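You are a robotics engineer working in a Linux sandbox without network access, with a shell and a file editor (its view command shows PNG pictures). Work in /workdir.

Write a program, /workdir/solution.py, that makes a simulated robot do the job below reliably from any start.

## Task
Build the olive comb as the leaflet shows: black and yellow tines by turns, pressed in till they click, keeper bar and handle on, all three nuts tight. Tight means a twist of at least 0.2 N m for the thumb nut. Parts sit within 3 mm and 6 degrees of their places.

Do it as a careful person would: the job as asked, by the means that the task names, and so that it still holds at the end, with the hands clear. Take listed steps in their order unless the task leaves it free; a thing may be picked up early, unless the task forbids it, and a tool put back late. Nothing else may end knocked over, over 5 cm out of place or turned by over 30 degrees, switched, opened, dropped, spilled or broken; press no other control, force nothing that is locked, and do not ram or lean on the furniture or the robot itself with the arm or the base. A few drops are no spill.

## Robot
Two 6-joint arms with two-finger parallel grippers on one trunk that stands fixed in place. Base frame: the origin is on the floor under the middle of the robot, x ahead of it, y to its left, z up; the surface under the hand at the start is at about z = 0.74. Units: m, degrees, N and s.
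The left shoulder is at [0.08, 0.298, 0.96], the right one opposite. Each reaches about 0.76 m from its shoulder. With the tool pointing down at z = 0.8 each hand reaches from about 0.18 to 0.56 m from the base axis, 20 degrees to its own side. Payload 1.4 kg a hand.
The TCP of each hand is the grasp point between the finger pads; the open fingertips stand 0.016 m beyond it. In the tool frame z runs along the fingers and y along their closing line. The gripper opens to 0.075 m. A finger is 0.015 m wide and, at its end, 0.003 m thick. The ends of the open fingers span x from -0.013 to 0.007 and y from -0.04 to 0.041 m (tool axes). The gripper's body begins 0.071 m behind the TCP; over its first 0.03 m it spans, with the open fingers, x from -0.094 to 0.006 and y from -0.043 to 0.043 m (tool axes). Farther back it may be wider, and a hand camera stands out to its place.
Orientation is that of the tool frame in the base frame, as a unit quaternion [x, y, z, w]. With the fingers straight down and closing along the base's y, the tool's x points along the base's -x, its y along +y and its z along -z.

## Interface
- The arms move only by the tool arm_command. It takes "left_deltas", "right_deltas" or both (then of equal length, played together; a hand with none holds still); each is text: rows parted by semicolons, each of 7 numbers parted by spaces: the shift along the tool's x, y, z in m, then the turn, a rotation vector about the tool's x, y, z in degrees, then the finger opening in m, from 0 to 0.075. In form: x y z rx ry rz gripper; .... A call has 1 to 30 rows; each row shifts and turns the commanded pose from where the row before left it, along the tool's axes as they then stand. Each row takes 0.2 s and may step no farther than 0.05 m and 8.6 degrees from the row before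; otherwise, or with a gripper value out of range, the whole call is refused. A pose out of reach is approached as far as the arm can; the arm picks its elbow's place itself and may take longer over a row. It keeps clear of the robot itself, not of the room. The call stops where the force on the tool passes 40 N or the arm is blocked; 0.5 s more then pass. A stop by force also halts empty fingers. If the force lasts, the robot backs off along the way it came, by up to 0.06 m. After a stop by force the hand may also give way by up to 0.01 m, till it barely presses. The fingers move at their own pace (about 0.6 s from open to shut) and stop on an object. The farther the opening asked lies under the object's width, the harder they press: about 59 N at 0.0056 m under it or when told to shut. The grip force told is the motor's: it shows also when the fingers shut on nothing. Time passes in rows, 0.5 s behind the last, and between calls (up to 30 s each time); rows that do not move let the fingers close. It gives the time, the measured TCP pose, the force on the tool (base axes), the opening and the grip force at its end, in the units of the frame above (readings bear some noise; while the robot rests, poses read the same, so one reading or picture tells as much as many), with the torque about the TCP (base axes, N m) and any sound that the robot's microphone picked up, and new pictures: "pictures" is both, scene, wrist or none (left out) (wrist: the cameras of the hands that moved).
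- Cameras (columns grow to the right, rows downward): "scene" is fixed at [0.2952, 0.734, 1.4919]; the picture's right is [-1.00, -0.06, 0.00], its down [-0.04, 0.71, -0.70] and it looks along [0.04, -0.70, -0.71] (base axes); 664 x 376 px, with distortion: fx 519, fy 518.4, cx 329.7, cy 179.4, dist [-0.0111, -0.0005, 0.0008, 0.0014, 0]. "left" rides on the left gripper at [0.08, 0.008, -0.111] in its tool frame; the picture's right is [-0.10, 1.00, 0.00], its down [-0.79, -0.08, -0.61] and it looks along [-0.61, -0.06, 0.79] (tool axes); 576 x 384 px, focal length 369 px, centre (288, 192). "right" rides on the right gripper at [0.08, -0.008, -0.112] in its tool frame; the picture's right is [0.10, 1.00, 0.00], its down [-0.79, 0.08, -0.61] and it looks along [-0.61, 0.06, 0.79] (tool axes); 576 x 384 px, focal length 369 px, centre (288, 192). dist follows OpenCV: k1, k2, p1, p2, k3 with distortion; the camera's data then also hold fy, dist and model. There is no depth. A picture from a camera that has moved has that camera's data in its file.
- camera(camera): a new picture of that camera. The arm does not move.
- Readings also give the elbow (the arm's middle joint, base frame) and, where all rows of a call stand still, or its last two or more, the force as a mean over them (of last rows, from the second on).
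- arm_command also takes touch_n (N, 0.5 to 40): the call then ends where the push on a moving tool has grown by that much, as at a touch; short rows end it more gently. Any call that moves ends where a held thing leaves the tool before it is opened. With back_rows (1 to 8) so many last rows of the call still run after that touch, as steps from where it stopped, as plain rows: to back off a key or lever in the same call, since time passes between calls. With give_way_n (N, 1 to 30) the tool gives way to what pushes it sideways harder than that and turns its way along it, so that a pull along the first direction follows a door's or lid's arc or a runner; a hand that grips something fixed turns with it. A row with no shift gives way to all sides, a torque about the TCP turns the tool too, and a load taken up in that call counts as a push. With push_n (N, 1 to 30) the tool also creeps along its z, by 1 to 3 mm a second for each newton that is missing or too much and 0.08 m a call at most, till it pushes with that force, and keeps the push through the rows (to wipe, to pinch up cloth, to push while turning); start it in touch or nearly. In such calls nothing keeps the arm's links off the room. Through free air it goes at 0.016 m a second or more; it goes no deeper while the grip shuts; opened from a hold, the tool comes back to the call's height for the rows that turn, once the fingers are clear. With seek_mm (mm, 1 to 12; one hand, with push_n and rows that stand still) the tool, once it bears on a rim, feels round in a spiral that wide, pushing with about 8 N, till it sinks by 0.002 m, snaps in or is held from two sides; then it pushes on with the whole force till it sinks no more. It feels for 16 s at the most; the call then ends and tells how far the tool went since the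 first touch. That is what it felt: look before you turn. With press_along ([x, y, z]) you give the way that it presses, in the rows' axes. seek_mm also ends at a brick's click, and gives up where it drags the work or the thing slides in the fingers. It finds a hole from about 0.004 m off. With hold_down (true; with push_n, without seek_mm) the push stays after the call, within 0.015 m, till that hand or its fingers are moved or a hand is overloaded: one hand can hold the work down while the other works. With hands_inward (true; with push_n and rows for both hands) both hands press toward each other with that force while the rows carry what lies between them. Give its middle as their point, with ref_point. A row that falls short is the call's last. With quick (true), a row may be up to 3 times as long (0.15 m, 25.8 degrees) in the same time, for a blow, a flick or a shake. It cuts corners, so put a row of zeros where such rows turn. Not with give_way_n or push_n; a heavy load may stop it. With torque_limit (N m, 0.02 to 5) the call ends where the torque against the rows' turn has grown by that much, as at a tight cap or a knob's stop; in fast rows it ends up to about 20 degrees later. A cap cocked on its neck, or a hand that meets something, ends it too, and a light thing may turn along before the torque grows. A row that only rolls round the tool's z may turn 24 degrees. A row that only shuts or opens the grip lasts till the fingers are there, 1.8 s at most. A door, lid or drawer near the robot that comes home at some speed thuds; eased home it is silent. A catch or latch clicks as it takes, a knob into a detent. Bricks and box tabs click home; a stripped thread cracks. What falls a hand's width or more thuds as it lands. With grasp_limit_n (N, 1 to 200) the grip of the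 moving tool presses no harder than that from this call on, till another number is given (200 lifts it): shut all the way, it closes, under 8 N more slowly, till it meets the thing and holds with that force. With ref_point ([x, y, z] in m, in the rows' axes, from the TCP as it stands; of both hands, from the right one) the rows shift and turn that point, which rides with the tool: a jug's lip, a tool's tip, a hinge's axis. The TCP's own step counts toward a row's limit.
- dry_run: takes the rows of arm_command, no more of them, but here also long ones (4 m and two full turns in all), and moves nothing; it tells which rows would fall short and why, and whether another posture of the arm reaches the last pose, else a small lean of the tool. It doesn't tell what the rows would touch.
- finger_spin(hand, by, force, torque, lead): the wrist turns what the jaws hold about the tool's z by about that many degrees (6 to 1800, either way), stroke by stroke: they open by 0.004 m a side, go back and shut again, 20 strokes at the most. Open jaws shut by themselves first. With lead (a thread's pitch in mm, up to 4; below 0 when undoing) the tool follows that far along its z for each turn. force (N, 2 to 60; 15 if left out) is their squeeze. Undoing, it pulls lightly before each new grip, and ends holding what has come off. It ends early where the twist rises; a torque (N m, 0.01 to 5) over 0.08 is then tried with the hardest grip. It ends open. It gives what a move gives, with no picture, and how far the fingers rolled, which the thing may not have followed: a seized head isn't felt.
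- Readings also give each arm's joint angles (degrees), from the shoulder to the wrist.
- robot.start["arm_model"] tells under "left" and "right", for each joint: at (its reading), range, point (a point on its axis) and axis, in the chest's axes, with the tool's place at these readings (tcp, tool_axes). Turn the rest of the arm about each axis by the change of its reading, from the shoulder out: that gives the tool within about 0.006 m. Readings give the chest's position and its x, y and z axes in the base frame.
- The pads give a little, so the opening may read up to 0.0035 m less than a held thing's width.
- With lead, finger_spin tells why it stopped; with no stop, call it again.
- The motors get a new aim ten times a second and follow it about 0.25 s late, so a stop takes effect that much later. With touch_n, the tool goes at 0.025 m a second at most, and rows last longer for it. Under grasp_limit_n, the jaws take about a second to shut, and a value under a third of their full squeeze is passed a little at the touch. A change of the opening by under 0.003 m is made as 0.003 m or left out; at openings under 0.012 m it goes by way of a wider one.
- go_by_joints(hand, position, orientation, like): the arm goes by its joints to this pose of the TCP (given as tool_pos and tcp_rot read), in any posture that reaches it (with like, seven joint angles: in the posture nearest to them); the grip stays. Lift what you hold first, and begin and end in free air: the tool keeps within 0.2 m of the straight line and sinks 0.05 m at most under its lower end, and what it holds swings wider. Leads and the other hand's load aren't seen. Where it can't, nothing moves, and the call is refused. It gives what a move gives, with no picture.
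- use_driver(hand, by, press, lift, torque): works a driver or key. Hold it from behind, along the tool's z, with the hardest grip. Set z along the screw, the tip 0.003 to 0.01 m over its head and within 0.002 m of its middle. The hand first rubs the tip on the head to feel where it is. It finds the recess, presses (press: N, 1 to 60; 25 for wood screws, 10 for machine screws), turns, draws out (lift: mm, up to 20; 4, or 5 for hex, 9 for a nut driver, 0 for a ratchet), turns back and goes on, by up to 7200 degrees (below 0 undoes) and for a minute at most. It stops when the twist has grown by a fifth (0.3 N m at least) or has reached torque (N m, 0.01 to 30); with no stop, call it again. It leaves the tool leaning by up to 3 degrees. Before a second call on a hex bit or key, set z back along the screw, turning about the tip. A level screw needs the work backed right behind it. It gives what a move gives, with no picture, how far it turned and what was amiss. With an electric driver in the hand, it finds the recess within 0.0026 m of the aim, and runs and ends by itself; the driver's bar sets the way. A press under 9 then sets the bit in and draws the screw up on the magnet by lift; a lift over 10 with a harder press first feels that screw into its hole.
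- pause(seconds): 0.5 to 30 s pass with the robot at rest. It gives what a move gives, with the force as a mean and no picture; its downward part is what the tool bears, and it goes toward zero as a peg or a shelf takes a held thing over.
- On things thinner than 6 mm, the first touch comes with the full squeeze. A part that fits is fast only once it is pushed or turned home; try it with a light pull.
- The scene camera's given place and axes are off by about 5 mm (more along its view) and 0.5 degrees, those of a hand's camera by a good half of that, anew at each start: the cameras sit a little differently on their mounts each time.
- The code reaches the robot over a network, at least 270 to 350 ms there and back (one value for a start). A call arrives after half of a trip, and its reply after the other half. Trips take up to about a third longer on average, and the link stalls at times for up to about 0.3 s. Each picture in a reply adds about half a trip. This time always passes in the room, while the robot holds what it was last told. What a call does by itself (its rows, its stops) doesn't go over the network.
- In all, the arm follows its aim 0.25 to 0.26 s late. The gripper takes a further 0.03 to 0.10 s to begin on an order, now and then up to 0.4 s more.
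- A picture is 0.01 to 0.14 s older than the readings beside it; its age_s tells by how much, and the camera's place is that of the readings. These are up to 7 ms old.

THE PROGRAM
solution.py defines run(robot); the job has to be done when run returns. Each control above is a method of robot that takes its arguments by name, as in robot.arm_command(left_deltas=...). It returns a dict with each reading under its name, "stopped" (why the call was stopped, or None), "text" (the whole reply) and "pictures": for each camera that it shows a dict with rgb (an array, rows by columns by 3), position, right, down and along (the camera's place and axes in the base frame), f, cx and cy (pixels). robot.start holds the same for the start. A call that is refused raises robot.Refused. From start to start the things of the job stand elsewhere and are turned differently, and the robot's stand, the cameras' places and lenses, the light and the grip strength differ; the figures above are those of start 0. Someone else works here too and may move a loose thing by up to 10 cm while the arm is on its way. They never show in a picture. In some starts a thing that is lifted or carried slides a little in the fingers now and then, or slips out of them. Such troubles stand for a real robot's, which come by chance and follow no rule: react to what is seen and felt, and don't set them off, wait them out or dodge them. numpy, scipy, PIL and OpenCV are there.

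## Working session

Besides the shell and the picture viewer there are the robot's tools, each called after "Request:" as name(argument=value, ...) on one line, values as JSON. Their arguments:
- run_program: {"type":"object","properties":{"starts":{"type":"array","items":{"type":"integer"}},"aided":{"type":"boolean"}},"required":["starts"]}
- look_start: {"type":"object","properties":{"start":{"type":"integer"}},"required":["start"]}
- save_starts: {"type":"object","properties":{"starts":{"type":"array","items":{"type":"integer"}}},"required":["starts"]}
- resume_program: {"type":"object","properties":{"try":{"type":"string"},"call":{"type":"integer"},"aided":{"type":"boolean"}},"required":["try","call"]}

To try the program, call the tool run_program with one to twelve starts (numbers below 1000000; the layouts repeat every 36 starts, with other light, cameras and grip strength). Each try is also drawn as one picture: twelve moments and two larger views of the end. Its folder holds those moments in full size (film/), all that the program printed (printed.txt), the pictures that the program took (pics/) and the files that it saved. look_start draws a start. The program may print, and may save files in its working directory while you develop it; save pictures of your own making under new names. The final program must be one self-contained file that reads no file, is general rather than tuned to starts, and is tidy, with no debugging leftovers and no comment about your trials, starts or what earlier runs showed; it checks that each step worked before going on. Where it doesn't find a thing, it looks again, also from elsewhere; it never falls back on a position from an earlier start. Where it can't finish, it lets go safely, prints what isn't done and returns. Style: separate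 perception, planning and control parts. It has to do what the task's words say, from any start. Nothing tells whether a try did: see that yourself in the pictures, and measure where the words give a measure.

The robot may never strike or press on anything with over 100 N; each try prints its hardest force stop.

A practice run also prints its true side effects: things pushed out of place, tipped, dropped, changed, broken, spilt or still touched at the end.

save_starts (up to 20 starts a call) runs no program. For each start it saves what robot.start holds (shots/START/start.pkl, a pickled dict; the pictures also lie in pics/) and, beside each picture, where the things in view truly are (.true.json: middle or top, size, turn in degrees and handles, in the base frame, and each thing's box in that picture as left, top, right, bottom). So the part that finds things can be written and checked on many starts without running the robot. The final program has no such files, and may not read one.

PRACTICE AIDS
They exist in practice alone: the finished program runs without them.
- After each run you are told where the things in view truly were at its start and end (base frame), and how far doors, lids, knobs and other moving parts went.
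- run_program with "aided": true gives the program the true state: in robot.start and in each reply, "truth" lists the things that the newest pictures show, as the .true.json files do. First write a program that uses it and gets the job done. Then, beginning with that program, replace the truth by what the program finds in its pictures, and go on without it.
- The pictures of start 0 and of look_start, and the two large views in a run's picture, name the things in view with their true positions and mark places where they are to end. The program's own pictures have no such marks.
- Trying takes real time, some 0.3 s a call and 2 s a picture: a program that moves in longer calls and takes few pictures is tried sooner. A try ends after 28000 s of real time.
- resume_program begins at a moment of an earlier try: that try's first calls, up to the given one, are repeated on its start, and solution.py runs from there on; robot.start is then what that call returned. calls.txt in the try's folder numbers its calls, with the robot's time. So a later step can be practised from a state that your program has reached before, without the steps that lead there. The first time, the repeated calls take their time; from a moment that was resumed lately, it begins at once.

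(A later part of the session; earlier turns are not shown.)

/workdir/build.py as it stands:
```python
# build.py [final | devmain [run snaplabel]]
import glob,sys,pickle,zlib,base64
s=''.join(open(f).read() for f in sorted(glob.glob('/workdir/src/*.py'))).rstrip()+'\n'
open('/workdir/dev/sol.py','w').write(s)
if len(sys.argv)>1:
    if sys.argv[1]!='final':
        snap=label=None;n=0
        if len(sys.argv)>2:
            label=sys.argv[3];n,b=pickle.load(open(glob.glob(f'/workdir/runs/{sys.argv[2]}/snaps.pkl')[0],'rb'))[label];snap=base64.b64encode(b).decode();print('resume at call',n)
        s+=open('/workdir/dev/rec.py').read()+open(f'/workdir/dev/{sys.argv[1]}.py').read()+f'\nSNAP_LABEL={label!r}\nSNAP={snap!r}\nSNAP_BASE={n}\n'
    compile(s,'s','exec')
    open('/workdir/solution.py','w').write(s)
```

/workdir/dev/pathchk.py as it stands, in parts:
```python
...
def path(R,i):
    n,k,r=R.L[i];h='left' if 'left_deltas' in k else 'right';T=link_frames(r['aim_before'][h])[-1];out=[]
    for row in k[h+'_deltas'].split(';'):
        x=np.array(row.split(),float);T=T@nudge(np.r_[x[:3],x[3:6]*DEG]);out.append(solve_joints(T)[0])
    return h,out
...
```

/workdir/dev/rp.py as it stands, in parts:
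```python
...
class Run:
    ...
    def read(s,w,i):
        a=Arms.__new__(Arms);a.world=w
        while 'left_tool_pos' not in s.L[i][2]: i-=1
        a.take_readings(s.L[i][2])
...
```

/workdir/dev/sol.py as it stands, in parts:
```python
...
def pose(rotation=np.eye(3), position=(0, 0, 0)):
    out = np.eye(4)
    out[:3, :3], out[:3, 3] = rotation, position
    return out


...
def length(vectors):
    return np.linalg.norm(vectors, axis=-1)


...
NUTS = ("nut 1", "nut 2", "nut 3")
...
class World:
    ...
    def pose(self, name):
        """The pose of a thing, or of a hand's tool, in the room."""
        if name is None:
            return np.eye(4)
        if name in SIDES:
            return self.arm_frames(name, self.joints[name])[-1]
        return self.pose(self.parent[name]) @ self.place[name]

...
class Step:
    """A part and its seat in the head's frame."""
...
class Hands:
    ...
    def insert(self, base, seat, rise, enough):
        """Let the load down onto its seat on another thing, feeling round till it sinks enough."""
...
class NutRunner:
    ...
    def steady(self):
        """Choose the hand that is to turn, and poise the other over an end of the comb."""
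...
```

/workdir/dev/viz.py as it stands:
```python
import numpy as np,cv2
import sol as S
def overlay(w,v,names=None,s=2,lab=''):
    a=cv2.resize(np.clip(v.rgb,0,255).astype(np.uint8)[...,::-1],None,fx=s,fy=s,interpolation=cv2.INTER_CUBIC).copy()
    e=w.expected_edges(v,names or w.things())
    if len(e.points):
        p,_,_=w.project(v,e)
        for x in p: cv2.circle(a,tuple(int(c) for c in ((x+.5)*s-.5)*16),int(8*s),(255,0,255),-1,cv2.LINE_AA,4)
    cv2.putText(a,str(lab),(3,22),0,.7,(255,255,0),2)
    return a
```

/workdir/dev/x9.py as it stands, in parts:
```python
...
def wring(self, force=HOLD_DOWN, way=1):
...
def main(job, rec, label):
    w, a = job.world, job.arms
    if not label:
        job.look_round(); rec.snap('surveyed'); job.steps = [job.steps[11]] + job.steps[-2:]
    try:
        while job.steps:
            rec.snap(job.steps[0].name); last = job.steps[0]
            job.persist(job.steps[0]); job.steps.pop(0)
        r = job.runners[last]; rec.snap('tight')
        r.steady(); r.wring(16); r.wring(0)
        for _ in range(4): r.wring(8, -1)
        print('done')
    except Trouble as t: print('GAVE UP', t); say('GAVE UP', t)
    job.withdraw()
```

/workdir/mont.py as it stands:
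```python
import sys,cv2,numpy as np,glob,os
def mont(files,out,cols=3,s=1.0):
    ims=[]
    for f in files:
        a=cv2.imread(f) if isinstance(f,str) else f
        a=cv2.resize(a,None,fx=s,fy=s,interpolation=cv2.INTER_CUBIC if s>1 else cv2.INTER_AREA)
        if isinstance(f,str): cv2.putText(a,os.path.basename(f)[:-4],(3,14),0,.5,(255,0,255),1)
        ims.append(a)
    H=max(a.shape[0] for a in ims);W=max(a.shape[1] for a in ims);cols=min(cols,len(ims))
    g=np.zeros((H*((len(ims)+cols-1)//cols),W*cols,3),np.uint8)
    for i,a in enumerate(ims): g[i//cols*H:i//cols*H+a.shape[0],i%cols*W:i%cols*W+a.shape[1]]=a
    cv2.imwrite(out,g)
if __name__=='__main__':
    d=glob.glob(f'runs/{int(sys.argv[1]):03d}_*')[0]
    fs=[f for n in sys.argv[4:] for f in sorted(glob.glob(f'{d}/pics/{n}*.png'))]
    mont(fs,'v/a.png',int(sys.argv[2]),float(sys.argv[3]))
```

Request:
run_program(starts=[380,385,395,387], aided=true)

```text
start 380: the program ran to its end; ended at 816 s after 375 calls; force stops 0; side effects: none; picture: runs/043_start380/film.png
truly, at the start (base frame, m): comb head middle [0.634, -0.019, 0.767], turned -86.0 degrees; keeper bar middle [0.387, -0.301, 0.746], turned -77.0 degrees; comb handle middle [0.483, -0.203, 0.753], turned -6.0 degrees; long tine middle [0.496, 0.373, 0.794], turned -109.0 degrees; long tine middle [0.484, 0.339, 0.794], turned -109.0 degrees; long tine middle [0.473, 0.305, 0.794], turned -109.0 degrees; long tine middle [0.461, 0.271, 0.794], turned -109.0 degrees; long tine middle [0.449, 0.237, 0.794], turned -109.0 degrees; long tine middle [0.438, 0.203, 0.794], turned -109.0 degrees; short tine middle [0.445, 0.371, 0.783], turned -109.0 degrees; short tine middle [0.433, 0.337, 0.783], turned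 -109.0 degrees; short tine middle [0.421, 0.303, 0.783], turned -109.0 degrees; short tine middle [0.41, 0.269, 0.783], turned -109.0 degrees; short tine middle [0.398, 0.235, 0.783], turned -109.0 degrees; thumb nut middle [0.597, -0.267, 0.748], turned 1.0 degrees; thumb nut middle [0.613, -0.327, 0.748], turned 144.0 degrees
truly, at the end (base frame, m): comb head middle [0.456, 0.034, 0.767], turned -114.0 degrees; keeper bar middle [0.488, 0.021, 0.774], turned 67.0 degrees; comb handle middle [0.369, 0.072, 0.753], turned -114.0 degrees; long tine middle [0.496, 0.373, 0.794], turned -109.0 degrees; long tine middle [0.484, 0.339, 0.794], turned -109.0 degrees; long tine middle [0.473, 0.305, 0.794], turned -109.0 degrees; long tine middle [0.461, 0.271, 0.794], turned -109.0 degrees; long tine middle [0.449, 0.237, 0.794], turned -109.0 degrees; long tine middle [0.438, 0.203, 0.794], turned -109.0 degrees; short tine middle [0.445, 0.371, 0.783], turned -109.0 degrees; short tine middle [0.433, 0.337, 0.783], turned -109.0 degrees; short tine middle [0.421, 0.303, 0.783], turned -109.0 degrees; short tine middle [0.41, 0.269, 0.783], turned -109.0 degrees; short tine middle [0.398, 0.235, 0.783], turned -109.0 degrees; thumb nut middle [0.597, -0.267, 0.748], turned 1.0 degrees; thumb nut middle [0.613, -0.327, 0.748], turned 144.0 degrees
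GAVE UP the head is not where it was

start 385: the program ran to its end; ended at 1058 s after 471 calls; force stops 0; side effects: none; picture: runs/043_start385/film.png
truly, at the start (base frame, m): comb head middle [0.44, 0.18, 0.767], turned -96.0 degrees; keeper bar middle [0.272, -0.183, 0.746], turned 96.0 degrees; comb handle middle [0.419, -0.19, 0.753], turned -37.0 degrees; long tine middle [0.332, 0.286, 0.794], turned -91.0 degrees; long tine middle [0.331, 0.25, 0.794], turned -91.0 degrees; long tine middle [0.33, 0.214, 0.794], turned -91.0 degrees; long tine middle [0.329, 0.178, 0.794], turned -91.0 degrees; long tine middle [0.328, 0.142, 0.794], turned -91.0 degrees; long tine middle [0.328, 0.106, 0.794], turned -91.0 degrees; short tine middle [0.283, 0.269, 0.783], turned -91.0 degrees; short tine middle [0.283, 0.233, 0.783], turned -91.0 degrees; short tine middle [0.282, 0.197, 0.783], turned -91.0 degrees; short tine middle [0.281, 0.161, 0.783], turned -91.0 degrees; short tine middle [0.28, 0.125, 0.783], turned -91.0 degrees; thumb nut middle [0.521, -0.228, 0.748], turned 59.0 degrees; thumb nut middle [0.498, -0.326, 0.748], turned 70.0 degrees
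truly, at the end (base frame, m): comb head middle [0.536, 0.33, 0.767], turned -122.0 degrees; keeper bar middle [0.566, 0.312, 0.774], turned 58.0 degrees; comb handle middle [0.454, 0.38, 0.753], turned -122.0 degrees; long tine middle [0.332, 0.286, 0.794], turned -91.0 degrees; long tine middle [0.331, 0.25, 0.794], turned -91.0 degrees; long tine middle [0.33, 0.214, 0.794], turned -91.0 degrees; long tine middle [0.329, 0.178, 0.794], turned -91.0 degrees; long tine middle [0.328, 0.142, 0.794], turned -91.0 degrees; long tine middle [0.328, 0.106, 0.794], turned -91.0 degrees; short tine middle [0.283, 0.269, 0.783], turned -91.0 degrees; short tine middle [0.283, 0.233, 0.783], turned -91.0 degrees; short tine middle [0.282, 0.197, 0.783], turned -91.0 degrees; short tine middle [0.281, 0.161, 0.783], turned -91.0 degrees; short tine middle [0.28, 0.125, 0.783], turned -91.0 degrees; thumb nut middle [0.521, -0.228, 0.748], turned 59.0 degrees; thumb nut middle [0.498, -0.326, 0.748], turned 70.0 degrees
done

start 395: the program ran to its end; ended at 1069 s after 493 calls; force stops 0; side effects: none; picture: runs/043_start395/film.png
truly, at the start (base frame, m): comb head middle [0.515, 0.126, 0.767], turned -89.0 degrees; keeper bar middle [0.324, -0.133, 0.746], turned 95.0 degrees; comb handle middle [0.386, -0.132, 0.753], turned 4.0 degrees; long tine middle [0.355, 0.422, 0.794], turned -79.0 degrees; long tine middle [0.362, 0.387, 0.794], turned -79.0 degrees; long tine middle [0.369, 0.352, 0.794], turned -79.0 degrees; long tine middle [0.376, 0.317, 0.794], turned -79.0 degrees; long tine middle [0.383, 0.281, 0.794], turned -79.0 degrees; long tine middle [0.39, 0.246, 0.794], turned -79.0 degrees; short tine middle [0.311,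 0.395, 0.783], turned -79.0 degrees; short tine middle [0.318, 0.36, 0.783], turned -79.0 degrees; short tine middle [0.326, 0.325, 0.783], turned -79.0 degrees; short tine middle [0.333, 0.289, 0.783], turned -79.0 degrees; short tine middle [0.34, 0.254, 0.783], turned -79.0 degrees; thumb nut middle [0.449, -0.127, 0.748], turned 166.0 degrees; thumb nut middle [0.472, -0.22, 0.748], turned 175.0 degrees
truly, at the end (base frame, m): comb head middle [0.449, 0.145, 0.767], turned -101.0 degrees; keeper bar middle [0.483, 0.139, 0.774], turned -101.0 degrees; comb handle middle [0.354, 0.162, 0.753], turned -100.0 degrees; long tine middle [0.355, 0.422, 0.794], turned -79.0 degrees; long tine middle [0.362, 0.387, 0.794], turned -79.0 degrees; long tine middle [0.369, 0.352, 0.794], turned -79.0 degrees; long tine middle [0.376, 0.317, 0.794], turned -79.0 degrees; long tine middle [0.383, 0.281, 0.794], turned -79.0 degrees; long tine middle [0.39, 0.246, 0.794], turned -79.0 degrees; short tine middle [0.311, 0.395, 0.783], turned -79.0 degrees; short tine middle [0.318, 0.36, 0.783], turned -79.0 degrees; short tine middle [0.326, 0.325, 0.783], turned -79.0 degrees; short tine middle [0.333, 0.289, 0.783], turned -79.0 degrees; short tine middle [0.34, 0.254, 0.783], turned -79.0 degrees; thumb nut middle [0.449, -0.127, 0.748], turned 166.0 degrees; thumb nut middle [0.482, -0.217, 0.754], turned -122.0 degrees
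GAVE UP the head is not where it was

start 387: the program ran to its end; ended at 1112 s after 490 calls; force stops 0; side effects: none; picture: runs/043_start387/film.png
truly, at the start (base frame, m): comb head middle [0.405, 0.119, 0.767], turned 176.0 degrees; keeper bar middle [0.239, -0.129, 0.746], turned -78.0 degrees; comb handle middle [0.333, -0.054, 0.753], turned -174.0 degrees; long tine middle [0.499, 0.462, 0.794], turned -111.0 degrees; long tine middle [0.485, 0.429, 0.794], turned -111.0 degrees; long tine middle [0.472, 0.395, 0.794], turned -111.0 degrees; long tine middle [0.459, 0.362, 0.794], turned -111.0 degrees; long tine middle [0.446, 0.328, 0.794], turned -111.0 degrees; long tine middle [0.433, 0.295, 0.794], turned -111.0 degrees; short tine middle [0.447, 0.463, 0.783], turned -111.0 degrees; short tine middle [0.434, 0.43, 0.783], turned -111.0 degrees; short tine middle [0.421, 0.396, 0.783], turned -111.0 degrees; short tine middle [0.408, 0.362, 0.783], turned -111.0 degrees; short tine middle [0.395, 0.329, 0.783], turned -111.0 degrees; thumb nut middle [0.563, -0.148, 0.748], turned 12.0 degrees; thumb nut middle [0.457, -0.13, 0.748], turned -1.0 degrees
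truly, at the end (base frame, m): comb head middle [0.365, 0.169, 0.767], turned -175.0 degrees; keeper bar middle [0.368, 0.134, 0.774], turned 5.0 degrees; comb handle middle [0.356, 0.264, 0.753], turned -174.0 degrees; long tine middle [0.5, 0.467, 0.794], turned -107.0 degrees; long tine middle [0.489, 0.433, 0.794], turned -107.0 degrees; long tine middle [0.478, 0.399, 0.794], turned -107.0 degrees; long tine middle [0.468, 0.364, 0.794], turned -107.0 degrees; long tine middle [0.457, 0.33, 0.794], turned -107.0 degrees; long tine middle [0.446, 0.296, 0.794], turned -107.0 degrees; short tine middle [0.449, 0.464, 0.783], turned -107.0 degrees; short tine middle [0.438, 0.43, 0.783], turned -107.0 degrees; short tine middle [0.427, 0.396, 0.783], turned -107.0 degrees; short tine middle [0.417, 0.361, 0.783], turned -107.0 degrees; short tine middle [0.406, 0.327, 0.783], turned -107.0 degrees; thumb nut middle [0.563, -0.148, 0.748], turned 12.0 degrees; thumb nut middle [0.457, -0.13, 0.748], turned -1.0 degrees
GAVE UP the head is not where it was
```

```bash
cd /workdir && cat > dev/st.py <<'E'
import sys,glob,re
for d in sorted(glob.glob(f'/workdir/runs/{sys.argv[1]}*')):
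    print('\n==',d[-3:],end='')
    for l in open(d+'/out.txt'):
        if 'WRING' in l or 'TROUBLE' in l: print('\n'+l.strip()[:70],end=' ')
        if ' ST ' in l:
            t=l.split(); print('|%s n%s h%s %d'%(t[4],t[6],t[8],float(t[12])*100),end='')
E
python dev/st.py 043
```

```text
== 380
[249 592] WRING 8 1 lean 0 closing 165 |0 nnan h-119 0|-0 nnan h-119 -2|4 nnan h-119 21|8 nnan h-119 28|13 nnan h-119 19|18 nnan h-119 17|23 nnan h-119 21|28 nnan h-119 27|25 nnan h-119 -15|24 nnan h-119 -7
[266 619] WRING 8 1 lean 0 closing 165 |-0 nnan h-119 6|-0 nnan h-119 3|3 nnan h-119 19|8 nnan h-119 26|13 nnan h-119 22|18 nnan h-119 27|23 nnan h-119 24|27 nnan h-119 32|24 nnan h-119 -20|24 nnan h-119 -11
[283 646] WRING 8 1 lean 0 closing 165 |0 nnan h-119 0|0 nnan h-119 7|3 nnan h-119 26|8 nnan h-119 28|13 nnan h-119 34|18 nnan h-119 45|22 nnan h-119 34|27 nnan h-119 56|24 nnan h-119 -22|24 nnan h-119 -10
[299 671] WRING 8 1 lean 0 closing 165 |0 nnan h-119 6|0 nnan h-119 6|4 nnan h-119 28|7 nnan h-119 39|12 nnan h-119 39|17 nnan h-119 36|22 nnan h-119 50|26 nnan h-119 46|24 nnan h-119 -26|23 nnan h-119 -10
[324 730] WRING 16 1 lean 0 closing 165 |0 nnan h-119 -2|-0 nnan h-119 5|2 nnan h-119 35|7 nnan h-119 50|11 nnan h-119 48|16 nnan h-119 50|21 nnan h-119 50|26 nnan h-119 56|23 nnan h-119 -16|22 nnan h-119 -7
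[343 759] WRING 0 1 lean 0 closing 165 |0 nnan h-119 -2|0 nnan h-119 -9|2 nnan h-120 39|6 nnan h-121 55|10 nnan h-122 62|15 nnan h-122 50|22 nnan h-122 42|26 nnan h-122 52|23 nnan h-121 -24|22 nnan h-121 -5
[358 783] WRING 8 -1 lean 0 closing 135 |30 nnan h-121 7|30 nnan h-121 7|27 nnan h-121 -36|22 nnan h-121 -36|18 nnan h-120 -40|12 nnan h-116 -36|8 nnan h-113 -47|3 nnan h-113 -45|5 nnan h-114 30|6 nnan h-114 8
== 385
[296 750] WRING 8 1 lean 0 closing 165 |-0 nnan h-119 2|-0 nnan h-119 -3|3 nnan h-119 28|7 nnan h-119 28|12 nnan h-119 36|16 nnan h-119 40|22 nnan h-119 30|28 nnan h-119 25|25 nnan h-119 -16|24 nnan h-119 -9
[313 778] WRING 8 1 lean 0 closing 165 |-0 nnan h-119 -4|-0 nnan h-119 3|1 nnan h-119 43|7 nnan h-119 30|12 nnan h-119 26|17 nnan h-119 31|22 nnan h-119 35|27 nnan h-119 35|24 nnan h-119 -9|23 nnan h-119 -9
[328 802] WRING 8 1 lean 0 closing 165 |0 nnan h-119 -1|-0 nnan h-119 8|2 nnan h-119 28|8 nnan h-119 31|12 nnan h-119 33|18 nnan h-119 41|22 nnan h-120 46|27 nnan h-121 34|25 nnan h-121 -21|24 nnan h-121 -6
[343 826] WRING 8 1 lean 0 closing 165 |0 nnan h-121 0|-0 nnan h-120 4|2 nnan h-121 36|6 nnan h-121 43|12 nnan h-121 42|17 nnan h-121 37|22 nnan h-121 31|27 nnan h-121 55|25 nnan h-121 -21|24 nnan h-121 -12
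[373 895] WRING 16 1 lean 0 closing 165 |0 nnan h-120 -9|0 nnan h-120 -5|2 nnan h-120 28|7 nnan h-120 35|11 nnan h-120 46|16 nnan h-120 44|21 nnan h-120 49|27 nnan h-121 55|24 nnan h-120 -18|23 nnan h-120 -8
[388 920] WRING 0 1 lean 0 closing 165 |-0 nnan h-120 -1|-0 nnan h-120 5|2 nnan h-122 46|6 nnan h-123 53|12 nnan h-123 33|17 nnan h-123 36|22 nnan h-123 55|26 nnan h-123 52|24 nnan h-123 -23|23 nnan h-123 -11
[402 942] WRING 8 -1 lean 0 closing 135 |30 nnan h-123 -7|30 nnan h-123 7|28 nnan h-123 -36|22 nnan h-122 -17|17 nnan h-122 -21|12 nnan h-122 -20|7 nnan h-122 -19|2 nnan h-122 -30|3 nnan h-123 22|5 nnan h-123 9
[421 972] WRING 8 -1 lean 0 closing 135 |30 nnan h-122 0|30 nnan h-122 4|28 nnan h-122 -28|22 nnan h-122 -15|17 nnan h-122 -14|11 nnan h-122 -18|7 nnan h-122 -16|2 nnan h-122 -21|4 nnan h-122 46|5 nnan h-122 8
[440 1001] WRING 8 -1 lean 0 closing 135 |30 nnan h-122 4|30 nnan h-122 7|27 nnan h-122 -23|23 nnan h-122 -38|17 nnan h-122 -26|11 nnan h-122 -13|6 nnan h-122 -15|1 nnan h-122 -10|4 nnan h-122 16|5 nnan h-122 6
[456 1026] WRING 8 -1 lean 0 closing 135 |30 nnan h-122 -2|30 nnan h-122 6|27 nnan h-122 -28|22 nnan h-122 -20|17 nnan h-122 -19|11 nnan h-122 -16|6 nnan h-122 -14|1 nnan h-122 -3|4 nnan h-122 22|4 nnan h-122 9
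== 387
[89 219] TROUBLE the head is not where it was ['arrange', 'move', 'set 
[382 913] WRING 8 1 lean 10 closing 180 |30 nnan h-152 -4|30 nnan h-152 2|34 nnan h-152 16|39 nnan h-152 11|43 nnan h-152 19|48 nnan h-152 20|52 nnan h-152 27|57 nnan h-152 42|55 nnan h-152 -24|53 nnan h-152 -12
[399 940] WRING 8 1 lean 10 closing 180 |15 nnan h-152 1|15 nnan h-152 12|17 nnan h-152 22|23 nnan h-152 26|28 nnan h-152 28|31 nnan h-152 39|38 nnan h-152 26|42 nnan h-152 41|40 nnan h-152 -25|39 nnan h-152 -10
[415 966] WRING 8 1 lean 10 closing 180 |15 nnan h-152 -2|15 nnan h-152 4|18 nnan h-152 27|22 nnan h-152 28|27 nnan h-152 30|32 nnan h-152 32|35 nnan h-152 56|41 nnan h-153 48|39 nnan h-153 -28|38 nnan h-153 -10
[431 992] WRING 8 1 lean 10 closing 180 |15 nnan h-153 -3|15 nnan h-153 -1|18 nnan h-153 27|22 nnan h-153 32|26 nnan h-153 40|32 nnan h-153 39|36 nnan h-153 44|41 nnan h-153 52|40 nnan h-153 -35|39 nnan h-153 -11
[459 1055] WRING 16 1 lean 10 closing 180 |15 nnan h-153 -5|15 nnan h-153 8|17 nnan h-153 44|21 nnan h-153 46|26 nnan h-153 50|31 nnan h-153 74|36 nnan h-153 45|40 nnan h-153 50|39 nnan h-153 -28|37 nnan h-153 -11
[475 1081] WRING 0 1 lean 10 closing 180 |15 nnan h-153 4|15 nnan h-153 5|17 nnan h-154 36|20 nnan h-155 68|24 nnan h-159 73|28 nnan h-163 77|38 nnan h-173 20|43 nnan h-178 23|40 nnan h-175 -10|39 nnan h-175 -7
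== 395
[67 158] TROUBLE the handle is not where it was ['arrange', 'move', 't 
[80 198] TROUBLE the handle is not where it was ['arrange', 'move', 's 
[99 249] TROUBLE the handle is not where it was ['arrange', 'move', 'r 
[385 874] WRING 8 1 lean 0 closing 135 |0 nnan h-90 0|-0 nnan h-90 3|4 nnan h-90 15|9 nnan h-90 20|13 nnan h-90 16|19 nnan h-90 20|22 nnan h-90 32|27 nnan h-90 50|25 nnan h-90 -26|24 nnan h-90 -10
[400 897] WRING 8 1 lean 0 closing 135 |0 nnan h-90 1|0 nnan h-90 5|3 nnan h-90 21|8 nnan h-90 24|13 nnan h-90 30|18 nnan h-90 28|23 nnan h-90 32|28 nnan h-90 32|25 nnan h-90 -24|24 nnan h-90 -6
[415 920] WRING 8 1 lean 0 closing 135 |0 nnan h-90 7|0 nnan h-90 5|3 nnan h-90 32|8 nnan h-90 31|12 nnan h-90 37|17 nnan h-90 44|22 nnan h-90 41|27 nnan h-90 40|25 nnan h-90 -28|24 nnan h-90 -11
[431 945] WRING 8 1 lean 0 closing 135 |-0 nnan h-90 3|-0 nnan h-90 6|3 nnan h-90 20|7 nnan h-90 39|12 nnan h-90 38|17 nnan h-90 44|22 nnan h-90 44|27 nnan h-90 46|24 nnan h-90 -25|23 nnan h-90 -10
[461 1011] WRING 16 1 lean 0 closing 135 |-0 nnan h-90 3|-0 nnan h-90 1|2 nnan h-90 48|6 nnan h-90 46|11 nnan h-90 51|16 nnan h-90 55|21 nnan h-90 56|26 nnan h-90 60|23 nnan h-90 -31|23 nnan h-90 5
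[477 1036] WRING 0 1 lean 0 closing 135 |-0 nnan h-90 3|0 nnan h-90 -3|2 nnan h-92 38|7 nnan h-97 32|11 nnan h-101 49|15 nnan h-102 64|21 nnan h-102 56|27 nnan h-102 41|24 nnan h-100 -28|23 nnan h-100 -1
```

```bash
cd /workdir && python - <<'E'
import sys; sys.path.insert(0,'dev')
from rp import *
for s,i in ((380,270),(385,320),(387,402),(395,405)):
    R=Run('043_start%d'%s)
    r=R.L[i][2]
    print(i,[(t['name'],t['centre'],t['yaw']) for t in r.get('truth') or [] if 'tine' not in t['name']],len(r['truth']))
E
```

```text
270 [('comb head', [0.45, 0.028, 0.767], -119.0), ('keeper bar', [0.48, 0.012, 0.774], 61.0), ('comb handle', [0.367, 0.074, 0.753], -120.0), ('thumb nut', [0.597, -0.267, 0.748], 1.0), ('thumb nut', [0.613, -0.327, 0.748], 144.0)] 16
320 [('comb head', [0.534, 0.325, 0.767], -119.0), ('keeper bar', [0.564, 0.309, 0.774], 61.0), ('comb handle', [0.449, 0.371, 0.753], -118.0), ('thumb nut', [0.521, -0.228, 0.748], 59.0), ('thumb nut', [0.498, -0.326, 0.748], 70.0)] 16
402 [('comb head', [0.376, 0.176, 0.767], -152.0), ('keeper bar', [0.393, 0.146, 0.774], 28.0), ('comb handle', [0.332, 0.26, 0.753], -152.0), ('thumb nut', [0.563, -0.148, 0.748], 12.0), ('thumb nut', [0.457, -0.13, 0.748], -1.0)] 16
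405 [('comb head', [0.449, 0.149, 0.767], -90.0), ('keeper bar', [0.484, 0.149, 0.774], -90.0), ('comb handle', [0.353, 0.148, 0.753], -90.0), ('thumb nut', [0.449, -0.127, 0.748], 166.0), ('thumb nut', [0.482, -0.217, 0.754], -122.0)] 16
```

```bash
cd /workdir && python - <<'E'
import sys; sys.path.insert(0,'dev')
from rp import *
R=Run('042_start385')
print(R.L[845][2]['text'])
E
python - <<'E'
import re
s=open('/workdir/dev/x9.py').read()
s=s.replace("job.steps = [job.steps[11]] + job.steps[-2:]","""job.steps = [job.steps[11]] + job.steps[-2:]
        c = [t['centre'] for t in rec.start['truth'] if 'nut' in t['name']][0]
        s = job.steps[-1]; job.steps[-1] = Step(min(NUTS, key=lambda n: length(w.pose(n)[:3, 3] - c)), s.seat, s.rise, s.enough, s.wrings)""")
s=s.replace("< .03]","< .06]")
s=s.replace("r.steady(); r.wring(16); r.wring(0)\n        for _ in range(4): r.wring(8, -1)","r.steady(); r.wring(16)\n        for _ in range(3): r.wring(16, -1)")
open('/workdir/dev/x9.py','w').write(s)
E
python build.py x9
```

```text
time: 2204.3
left_tool_pos: [0.274, -0.2616, 0.8286]
left_tcp_rot: [0.58, 0.685, -0.274, 0.347]
left_contact_force: [0.8, -2.1, 8.8]
left_mean force: [1.09, -2.56, 9.02]
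left_ft_torque: [0.03, 0.11, 0.01]
left_finger_gap: 0.0142
left_gripper_force: 0.0
left_joint angles: [67.3, 49.0, 0.0, 83.9, -4.8, 81.1, -8.9]
left_elbow: [0.144, 0.098, 1.1333]
right_tool_pos: [0.3199, -0.4017, 0.7754]
right_tcp_rot: [0.607, 0.791, 0.054, -0.051]
right_contact_force: [1.8, -0.3, 4.4]
right_mean force: [2.48, -0.95, 4.96]
right_ft_torque: [-0.05, -0.31, 0.36]
right_finger_gap: 0.0261
right_gripper_force: 53.2
right_joint angles: [-31.7, 30.1, 0.0, 119.6, 35.5, 83.2, 43.1]
right_elbow: [0.1901, -0.38, 1.1881]
right joints allow a turn about the tool's z of: [70.0, -170.0]
chest position: [-0.0001, 0.0, 0.9598]
chest axes: [[1.0, 0.0, 0.0002], [0.0, 1.0, -0.0001], [-0.0002, 0.0001, 1.0]]
```

Request:
run_program(starts=[385,382,390,391], aided=true)

```text
start 385: the program ran to its end; ended at 1137 s after 502 calls; force stops 0; side effects: none; picture: runs/044_start385/film.png
truly, at the start (base frame, m): comb head middle [0.44, 0.18, 0.767], turned -96.0 degrees; keeper bar middle [0.272, -0.183, 0.746], turned 96.0 degrees; comb handle middle [0.419, -0.19, 0.753], turned -37.0 degrees; long tine middle [0.332, 0.286, 0.794], turned -91.0 degrees; long tine middle [0.331, 0.25, 0.794], turned -91.0 degrees; long tine middle [0.33, 0.214, 0.794], turned -91.0 degrees; long tine middle [0.329, 0.178, 0.794], turned -91.0 degrees; long tine middle [0.328, 0.142, 0.794], turned -91.0 degrees; long tine middle [0.328, 0.106, 0.794], turned -91.0 degrees; short tine middle [0.283, 0.269, 0.783], turned -91.0 degrees; short tine middle [0.283, 0.233, 0.783], turned -91.0 degrees; short tine middle [0.282, 0.197, 0.783], turned -91.0 degrees; short tine middle [0.281, 0.161, 0.783], turned -91.0 degrees; short tine middle [0.28, 0.125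, 0.783], turned -91.0 degrees; thumb nut middle [0.521, -0.228, 0.748], turned 59.0 degrees; thumb nut middle [0.498, -0.326, 0.748], turned 70.0 degrees
truly, at the end (base frame, m): comb head middle [0.529, 0.327, 0.767], turned -118.0 degrees; keeper bar middle [0.56, 0.311, 0.774], turned -118.0 degrees; comb handle middle [0.444, 0.371, 0.753], turned -117.0 degrees; long tine middle [0.332, 0.286, 0.794], turned -91.0 degrees; long tine middle [0.331, 0.25, 0.794], turned -91.0 degrees; long tine middle [0.33, 0.214, 0.794], turned -91.0 degrees; long tine middle [0.329, 0.178, 0.794], turned -91.0 degrees; long tine middle [0.328, 0.142, 0.794], turned -91.0 degrees; long tine middle [0.328, 0.106, 0.794], turned -91.0 degrees; short tine middle [0.283, 0.269, 0.783], turned -91.0 degrees; short tine middle [0.283, 0.233, 0.783], turned -91.0 degrees; short tine middle [0.282, 0.197, 0.783], turned -91.0 degrees; short tine middle [0.281, 0.161, 0.783], turned -91.0 degrees; short tine middle [0.28, 0.125, 0.783], turned -91.0 degrees; thumb nut middle [0.504, 0.34, 0.767], turned 145.0 degrees; thumb nut middle [0.498, -0.326, 0.748], turned 70.0 degrees
done

start 382: the program ran to its end; ended at 905 s after 386 calls; force stops 0; side effects: none; picture: runs/044_start382/film.png
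truly, at the start (base frame, m): comb head middle [0.614, -0.029, 0.767], turned -103.0 degrees; keeper bar middle [0.339, -0.249, 0.746], turned -91.0 degrees; comb handle middle [0.443, -0.13, 0.753], turned 144.0 degrees; long tine middle [0.531, 0.403, 0.794], turned -79.0 degrees; long tine middle [0.538, 0.368, 0.794], turned -79.0 degrees; long tine middle [0.545, 0.332, 0.794], turned -79.0 degrees; long tine middle [0.551, 0.297, 0.794], turned -79.0 degrees; long tine middle [0.558, 0.262, 0.794], turned -79.0 degrees; long tine middle [0.565, 0.226, 0.794], turned -79.0 degrees; short tine middle [0.487, 0.377, 0.783], turned -79.0 degrees; short tine middle [0.494, 0.341, 0.783], turned -79.0 degrees; short tine middle [0.501, 0.306, 0.783], turned -79.0 degrees; short tine middle [0.507, 0.27, 0.783], turned -79.0 degrees; short tine middle [0.514, 0.235, 0.783], turned -79.0 degrees; thumb nut middle [0.502, -0.264, 0.748], turned -65.0 degrees; thumb nut middle [0.577, -0.349, 0.748], turned 169.0 degrees
truly, at the end (base frame, m): comb head middle [0.439, -0.429, 0.767], turned -80.0 degrees; keeper bar middle [0.473, -0.424, 0.774], turned 100.0 degrees; comb handle middle [0.346, -0.447, 0.753], turned -79.0 degrees; long tine middle [0.531, 0.403, 0.794], turned -79.0 degrees; long tine middle [0.538, 0.368, 0.794], turned -79.0 degrees; long tine middle [0.545, 0.332, 0.794], turned -79.0 degrees; long tine middle [0.551, 0.297, 0.794], turned -79.0 degrees; long tine middle [0.558, 0.262, 0.794], turned -79.0 degrees; long tine middle [0.565, 0.226, 0.794], turned -79.0 degrees; short tine middle [0.487, 0.377, 0.783], turned -79.0 degrees; short tine middle [0.494, 0.341, 0.783], turned -79.0 degrees; short tine middle [0.501, 0.306, 0.783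], turned -79.0 degrees; short tine middle [0.507, 0.27, 0.783], turned -79.0 degrees; short tine middle [0.514, 0.235, 0.783], turned -79.0 degrees; thumb nut middle [0.412, -0.434, 0.767], turned -148.0 degrees; thumb nut middle [0.577, -0.349, 0.748], turned 169.0 degrees
done

start 390: the program ran to its end; ended at 919 s after 421 calls; force stops 0; side effects: none; picture: runs/044_start390/film.png
truly, at the start (base frame, m): comb head middle [0.622, -0.013, 0.767], turned -85.0 degrees; keeper bar middle [0.397, -0.354, 0.746], turned -102.0 degrees; comb handle middle [0.478, -0.24, 0.753], turned -2.0 degrees; long tine middle [0.511, 0.334, 0.794], turned -94.0 degrees; long tine middle [0.508, 0.298, 0.794], turned -94.0 degrees; long tine middle [0.506, 0.262, 0.794], turned -94.0 degrees; long tine middle [0.503, 0.226, 0.794], turned -94.0 degrees; long tine middle [0.5, 0.19, 0.794], turned -94.0 degrees; long tine middle [0.498, 0.154, 0.794], turned -94.0 degrees; short tine middle [0.462, 0.32, 0.783], turned -94.0 degrees; short tine middle [0.459, 0.284, 0.783], turned -94.0 degrees; short tine middle [0.457, 0.248, 0.783], turned -94.0 degrees; short tine middle [0.454, 0.212, 0.783], turned -94.0 degrees; short tine middle [0.451, 0.176, 0.783], turned -94.0 degrees; thumb nut middle [0.735, -0.31, 0.748], turned -98.0 degrees; thumb nut middle [0.626, -0.217, 0.748], turned 51.0 degrees
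truly, at the end (base frame, m): comb head middle [0.452, 0.05, 0.767], turned -142.0 degrees; keeper bar middle [0.474, 0.024, 0.774], turned -142.0 degrees; comb handle middle [0.392, 0.124, 0.753], turned -141.0 degrees; long tine middle [0.511, 0.334, 0.794], turned -94.0 degrees; long tine middle [0.508, 0.298, 0.794], turned -94.0 degrees; long tine middle [0.506, 0.262, 0.794], turned -94.0 degrees; long tine middle [0.503, 0.226, 0.794], turned -94.0 degrees; long tine middle [0.5, 0.19, 0.794], turned -94.0 degrees; long tine middle [0.498, 0.154, 0.794], turned -94.0 degrees; short tine middle [0.459, 0.284, 0.783], turned -94.0 degrees; short tine middle [0.457, 0.248, 0.783], turned -94.0 degrees; short tine middle [0.454, 0.212, 0.783], turned -94.0 degrees; short tine middle [0.451, 0.176, 0.783], turned -94.0 degrees; thumb nut middle [0.435, 0.072, 0.767], turned -84.0 degrees; thumb nut middle [0.626, -0.217, 0.748], turned 51.0 degrees; thumb nut middle [0.638, -0.489, 0.748], turned -135.0 degrees
done

start 391: the program ran to its end; ended at 1099 s after 474 calls; force stops 0; side effects: none; picture: runs/044_start391/film.png
truly, at the start (base frame, m): comb head middle [0.552, 0.109, 0.767], turned 97.0 degrees; keeper bar middle [0.378, -0.181, 0.746], turned 85.0 degrees; comb handle middle [0.562, -0.172, 0.753], turned 6.0 degrees; long tine middle [0.423, 0.275, 0.794], turned -86.0 degrees; long tine middle [0.425, 0.239, 0.794], turned -86.0 degrees; long tine middle [0.428, 0.203, 0.794], turned -86.0 degrees; long tine middle [0.431, 0.167, 0.794], turned -86.0 degrees; long tine middle [0.433, 0.131, 0.794], turned -86.0 degrees; long tine middle [0.436, 0.095, 0.794], turned -86.0 degrees; short tine middle [0.376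, 0.253, 0.783], turned -86.0 degrees; short tine middle [0.379, 0.217, 0.783], turned -86.0 degrees; short tine middle [0.382, 0.181, 0.783], turned -86.0 degrees; short tine middle [0.384, 0.146, 0.783], turned -86.0 degrees; short tine middle [0.387, 0.11, 0.783], turned -86.0 degrees; thumb nut middle [0.675, -0.294, 0.748], turned 122.0 degrees; thumb nut middle [0.776, -0.364, 0.748], turned -165.0 degrees
truly, at the end (base frame, m): comb head middle [0.473, -0.318, 0.767], turned 60.0 degrees; keeper bar middle [0.443, -0.302, 0.774], turned 60.0 degrees; comb handle middle [0.555, -0.366, 0.753], turned 60.0 degrees; long tine middle [0.423, 0.275, 0.794], turned -86.0 degrees; long tine middle [0.425, 0.239, 0.794], turned -86.0 degrees; long tine middle [0.428, 0.203, 0.794], turned -86.0 degrees; long tine middle [0.431, 0.167, 0.794], turned -86.0 degrees; long tine middle [0.433, 0.131, 0.794], turned -86.0 degrees; long tine middle [0.436, 0.095, 0.794], turned -86.0 degrees; short tine middle [0.376, 0.253, 0.783], turned -86.0 degrees; short tine middle [0.379, 0.217, 0.783], turned -86.0 degrees; short tine middle [0.382, 0.181, 0.783], turned -86.0 degrees; short tine middle [0.384, 0.146, 0.783], turned -86.0 degrees; short tine middle [0.387, 0.11, 0.783], turned -86.0 degrees; thumb nut middle [0.498, -0.332, 0.767], turned 54.0 degrees; thumb nut middle [0.616, -0.247, 0.748], turned -92.0 degrees
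done
```

```bash
cd /workdir && cat > dev/st.py <<'E'
import sys,glob,re
for d in sorted(glob.glob(f'/workdir/runs/{sys.argv[1]}*')):
    print('\n==',d[-3:],end='');n0=None
    for l in open(d+'/out.txt'):
        if 'WRING' in l or 'TROUBLE' in l: print('\n'+l.strip()[:60],end=' ');h=None
        if ' ST ' in l:
            t=l.split();n=float(t[6]);n0=n if n0 is None else n0
            print('|n%.0f%s %d'%((n-n0+100)%360-100,' h'+t[8] if t[8]!=h else '',float(t[12])*100),end='');h=t[8]
E
python dev/st.py 044
```

```text
== 382
[240 618] WRING 8 1 lean 0 closing 30 |n0 h-71 -3|n0 -2|n3 16|n7 32|n11 19|n15 21|n20 24|n25 25|n22 -23|n22 -6
[257 648] WRING 8 1 lean 0 closing 30 |n22 h-71 5|n22 -1|n22 34|n28 27|n32 27|n37 28|n41 28|n47 28|n45 -30|n45 -8
[277 682] WRING 8 1 lean 0 closing 30 |n45 h-71 -1|n45 1|n45 33|n48 35|n53 33|n57 33|n60 h-72 36|n62 h-75 41|n61 -22|n61 -11
[293 712] WRING 8 1 lean 0 closing 30 |n61 h-75 -8|n61 -2|n63 32|n68 37|n71 h-76 45|n76 40|n81 45|n85 h-77 53|n84 -42|n85 h-76 -10
[322 782] WRING 16 1 lean 10 closing 0 |n85 h-76 7|n85 1|n85 27|n85 43|n85 h-77 28|n87 39|n90 41|n93 h-79 47|n92 -27|n92 -11
[339 813] WRING 16 -1 lean 10 closing -30 |n92 h-79 -5|n92 -7|n92 -35|n91 -59|n91 -42|n91 -48|n90 -53|n90 -38|n90 h-80 21|n90 4
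[355 843] WRING 16 -1 lean 10 closing -15 |n90 h-80 2|n90 -10|n90 -56|n88 -44|n85 -39|n83 -42|n81 -40|n81 -35|n81 38|n81 5
[371 872] WRING 16 -1 lean 10 closing -15 |n81 h-80 3|n81 1|n81 -21|n78 -34|n73 -36|n68 -37|n63 -37|n58 -36|n60 18|n60 11
== 385
[51 132] TROUBLE the bar is not where it was ['arrange', 'mo 
[61 161] TROUBLE the bar is not where it was ['arrange', 'mo 
[366 890] WRING 8 1 lean 0 closing 165 |n0 h-117 -1|n0 5|n3 27|n7 35|n13 20|n18 25|n21 48|n26 h-118 28|n26 -18|n26 -13
[381 914] WRING 8 1 lean 0 closing 165 |n26 h-118 0|n26 3|n29 24|n33 27|n38 36|n43 39|n47 34|n52 34|n51 -26|n51 -10
[396 939] WRING 8 1 lean 0 closing 165 |n51 h-118 -5|n51 5|n53 32|n57 39|n62 41|n66 41|n71 44|n76 42|n75 -27|n75 -10
[413 966] WRING 8 1 lean 0 closing 165 |n74 h-118 -6|n74 2|n75 27|n76 42|n81 48|n85 50|n89 39|n93 44|n93 -19|n93 -8
[439 1029] WRING 16 1 lean 0 closing 165 |n93 h-118 -2|n93 1|n94 46|n97 56|n101 55|n106 55|n106 46|n106 40|n106 -39|n106 -12
[455 1055] WRING 16 -1 lean 0 closing 135 |n106 h-118 2|n106 3|n105 -40|n100 -49|n96 -48|n90 -46|n85 -44|n80 -40|n80 23|n80 12
[471 1080] WRING 16 -1 lean 0 closing 135 |n80 h-118 7|n80 8|n79 -31|n75 -36|n70 -36|n65 -38|n60 -38|n55 -23|n56 10|n56 4
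[487 1105] WRING 16 -1 lean 0 closing 135 |n56 h-118 0|n56 -2|n55 -28|n50 -33|n44 -25|n40 -27|n35 -28|n29 -34|n31 23|n31 9
== 390
[284 683] WRING 8 1 lean 0 closing 165 |n0 h-140 -12|n0 3|n3 31|n7 30|n12 37|n16 44|n18 h-143 45|n24 31|n22 -13|n23 h-142 -6
[301 709] WRING 8 1 lean 0 closing 165 |n23 h-142 -1|n22 0|n24 48|n27 60|n34 32|n39 27|n44 28|n49 35|n47 -18|n47 -3
[317 734] WRING 8 1 lean 0 closing 165 |n47 h-142 0|n47 -6|n49 25|n54 30|n58 35|n63 35|n67 39|n72 38|n71 -42|n71 0
[333 758] WRING 8 1 lean 0 closing 165 |n71 h-142 5|n70 7|n71 39|n73 50|n74 78|n78 h-143 53|n83 52|n88 60|n88 h-142 -35|n88 -9
[358 816] WRING 16 1 lean 0 closing 165 |n88 h-142 -4|n88 -1|n89 59|n93 48|n97 h-144 40|n101 40|n105 63|n110 62|n110 -30|n109 -7
[373 840] WRING 16 -1 lean 0 closing 135 |n109 h-144 -3|n109 3|n109 -36|n109 -33|n108 -40|n106 -47|n101 -44|n96 -46|n96 39|n96 8
[390 864] WRING 16 -1 lean 0 closing 135 |n96 h-144 -12|n96 7|n95 -40|n92 h-143 -45|n87 -44|n82 -44|n77 -39|n73 h-142 -40|n74 25|n74 11
[407 890] WRING 16 -1 lean 0 closing 135 |n74 h-142 5|n74 7|n73 -30|n70 -39|n65 -41|n60 -33|n55 -41|n50 -32|n51 32|n51 11
== 391
[320 781] WRING 8 1 lean 0 closing -30 |n0 h71 0|n0 3|n4 22|n8 23|n13 21|n18 15|n21 49|n25 62|n25 -36|n25 -9
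[336 806] WRING 8 1 lean 0 closing -30 |n25 h71 0|n25 5|n28 22|n32 28|n34 h69 33|n39 34|n44 28|n47 h67 38|n46 -28|n46 -7
[350 826] TROUBLE the head is not where it was ['tighten', ' 
[367 883] WRING 8 1 lean 0 closing -150 |n46 h67 5|n45 h66 0|n46 h65 49|n45 h62 63|n49 h61 38|n54 39|n59 28|n64 41|n64 h63 -16|n63 -6
[383 912] WRING 8 1 lean 0 closing -150 |n63 h63 -4|n64 -6|n66 28|n66 h61 62|n67 h57 53|n72 46|n76 26|n78 86|n77 h59 -16|n77 -11
[411 979] WRING 16 1 lean 0 closing -150 |n77 h59 1|n77 -3|n79 50|n82 61|n87 47|n91 54|n96 42|n101 56|n100 h60 -18|n100 -4
[427 1008] WRING 16 -1 lean 0 closing 180 |n100 h60 0|n100 6|n100 h61 -47|n99 -40|n94 -40|n89 -47|n85 -45|n80 -28|n81 32|n81 2
[443 1037] WRING 16 -1 lean 0 closing 180 |n81 h61 -4|n80 h60 -4|n80 -53|n76 h61 -35|n72 -35|n67 -46|n62 -30|n57 -38|n60 28|n59 h60 -3
[459 1067] WRING 16 -1 lean 0 closing 180 |n59 h60 -7|n59 -3|n55 -14|n50 -18|n45 -14|n41 -17|n36 -11|n32 -22|n34 11|n34 9
```

```bash
cd /workdir && export OMP_NUM_THREADS=1 && python dev/wr2.py 038 | grep -v "0.062" | sed 's/\] .* go .*\/9[0-9] //; s/\/89//g' | cut -c1-200; echo; python dev/wr2.py 042 | grep -v "0.062" | sed 's/\] .* go .*\/9[0-9] //; s/\/89//g' | cut -c1-200 | tail -n +11
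```

```text
360 nut 1 [0.143, 0.0101 225 SNUG 185 W0.23 159 W0.26 133 W0.34 111
360 nut 2 [-0.143, 0.0183 SNUG 163 W0.27 138 W0.45 123 W0.30 97 W0.38 74
363 nut 3 [0.143, 0.0107 SNUG 93 W0.48 69 W0.42 66
363 nut 2 [-0.143, 0.0255 SNUG 244 W0.25 221 W0.38 204 W0.43 188 W0.44 173
364 nut 1 [0.143, 0.0240 SNUG 225 W0.22 199 W0.22 178 W0.39 159
364 nut 3 [-0.143, 0.0226 SNUG 83 W0.22 57 W0.25 36 W0.42 15 15 15 W0.51 355
366 nut 2 [0.143, 0.0340 SNUG 294 294 294 W0.23 274 W0.22 253 W0.30 232 W0.39 214
366 nut 1 [-0.143, 0.0244 SNUG 224 W0.28 198 W0.27 177 W0.33 157 W0.38 142
367 nut 1 [0.143, 0.0126 SNUG 79 W0.22 54 W0.29 34 W0.38 12
367 nut 3 [-0.143, 0.0332 332 332 SNUG 281 W0.27 254 W0.38 232 W0.42 212 W0.29 188 W0.37 167
370 nut 1 [0.143, 0.0221 SNUG 185 W0.13 161 SNUG 158 W0.22 137 W0.26 125 W0.37 104
370 nut 2 [-0.143, 0.017 SNUG 141 W0.33 120 120 120 W0.30 102 W0.46 79 W0.43 57
371 nut 1 [0.143, 0.085 SNUG 64 64 64 W0.28 39 W0.30 17 W0.24 353 W0.32 330 W0.29 316 W0.33 295
371 nut 3 [-0.143, 0.0189 311 SNUG 286 W0.28 261 W0.34 236 W0.53 218 W0.50 195
372 nut 2 [0.143, 0.0350 SNUG 335 W0.21 308 W0.34 283
372 nut 1 [-0.143, 0.0] go SNUG W0.19 W0.40 W0.35 W0.47
373 nut 3 [0.143, 0.0232 SNUG 203 W0.51 179 W0.47 173
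376 nut 3 [0.143, 0.0193 SNUG 176 W0.25 150 W0.33 126
376 nut 2 [-0.143, 0.0175 SNUG 284 W0.20 257 257 257 W0.22 230 W0.30 212 W0.33 190
379 nut 1 [0.143, 0.0194 SNUG 31 W0.30 7 7 7 W0.27 343 W0.36 321
379 nut 2 [-0.143, 0.0140 SNUG 111 111 111 W0.49 87 W0.36 64 W0.51 42 W0.56 20

387 nut 1 [0.143, 0.0102 224 SNUG 171 W0.21 147 W0.25 122 W0.38 100
387 nut 3 [-0.143, 0.0238 SNUG 220 W0.42 194 W0.64 171 W0.47 145 W0.57 124
388 nut 3 [0.143, 0.025 SNUG 21 W0.17 356 W0.21 330 W0.31 306 W0.39 281
388 nut 1 [-0.143, 0.0215 SNUG 184 W0.23 157 W0.33 132 W0.46 106 W0.51 85
389 nut 3 [0.143, 0.0300 63 SNUG 42 W0.34 19 W0.23 353 W0.26 332 W0.36 309
389 nut 1 [-0.143, 0.0331 SNUG 312 W0.30 290 W0.30 265 W0.44 239 W0.55 215
390 nut 1 [0.143, 0.0155 SNUG 116 W0.20 91 W0.28 66 W0.38 43
390 nut 3 [-0.143, 0.0200 SNUG 184 W0.22 158 W0.72 136 W0.55 115 W0.55 99
391 nut 1 [0.143, 0.0SNUG 21 W0.42 358 W0.59 338
391 nut 2 [-0.143, 0.0126 251 SNUG 212 W0.26 185 W0.39 166 W0.50 143 W0.53 124
393 nut 1 [0.143, 0.021 SNUG 317 W0.22 294 W0.36 268
393 nut 2 [-0.143, 0.081 SNUG 176 W0.25 151 W0.34 128 W0.49 108 W0.48 94
395 nut 1 [0.143, 0.0301 65 SNUG 37 W0.37 19 W0.25 353 W0.25 327 W0.34 304
395 nut 2 [-0.143, 0.049 SNUG 24 W0.27 358 W0.29 333 W0.44 308 W0.55 283
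```

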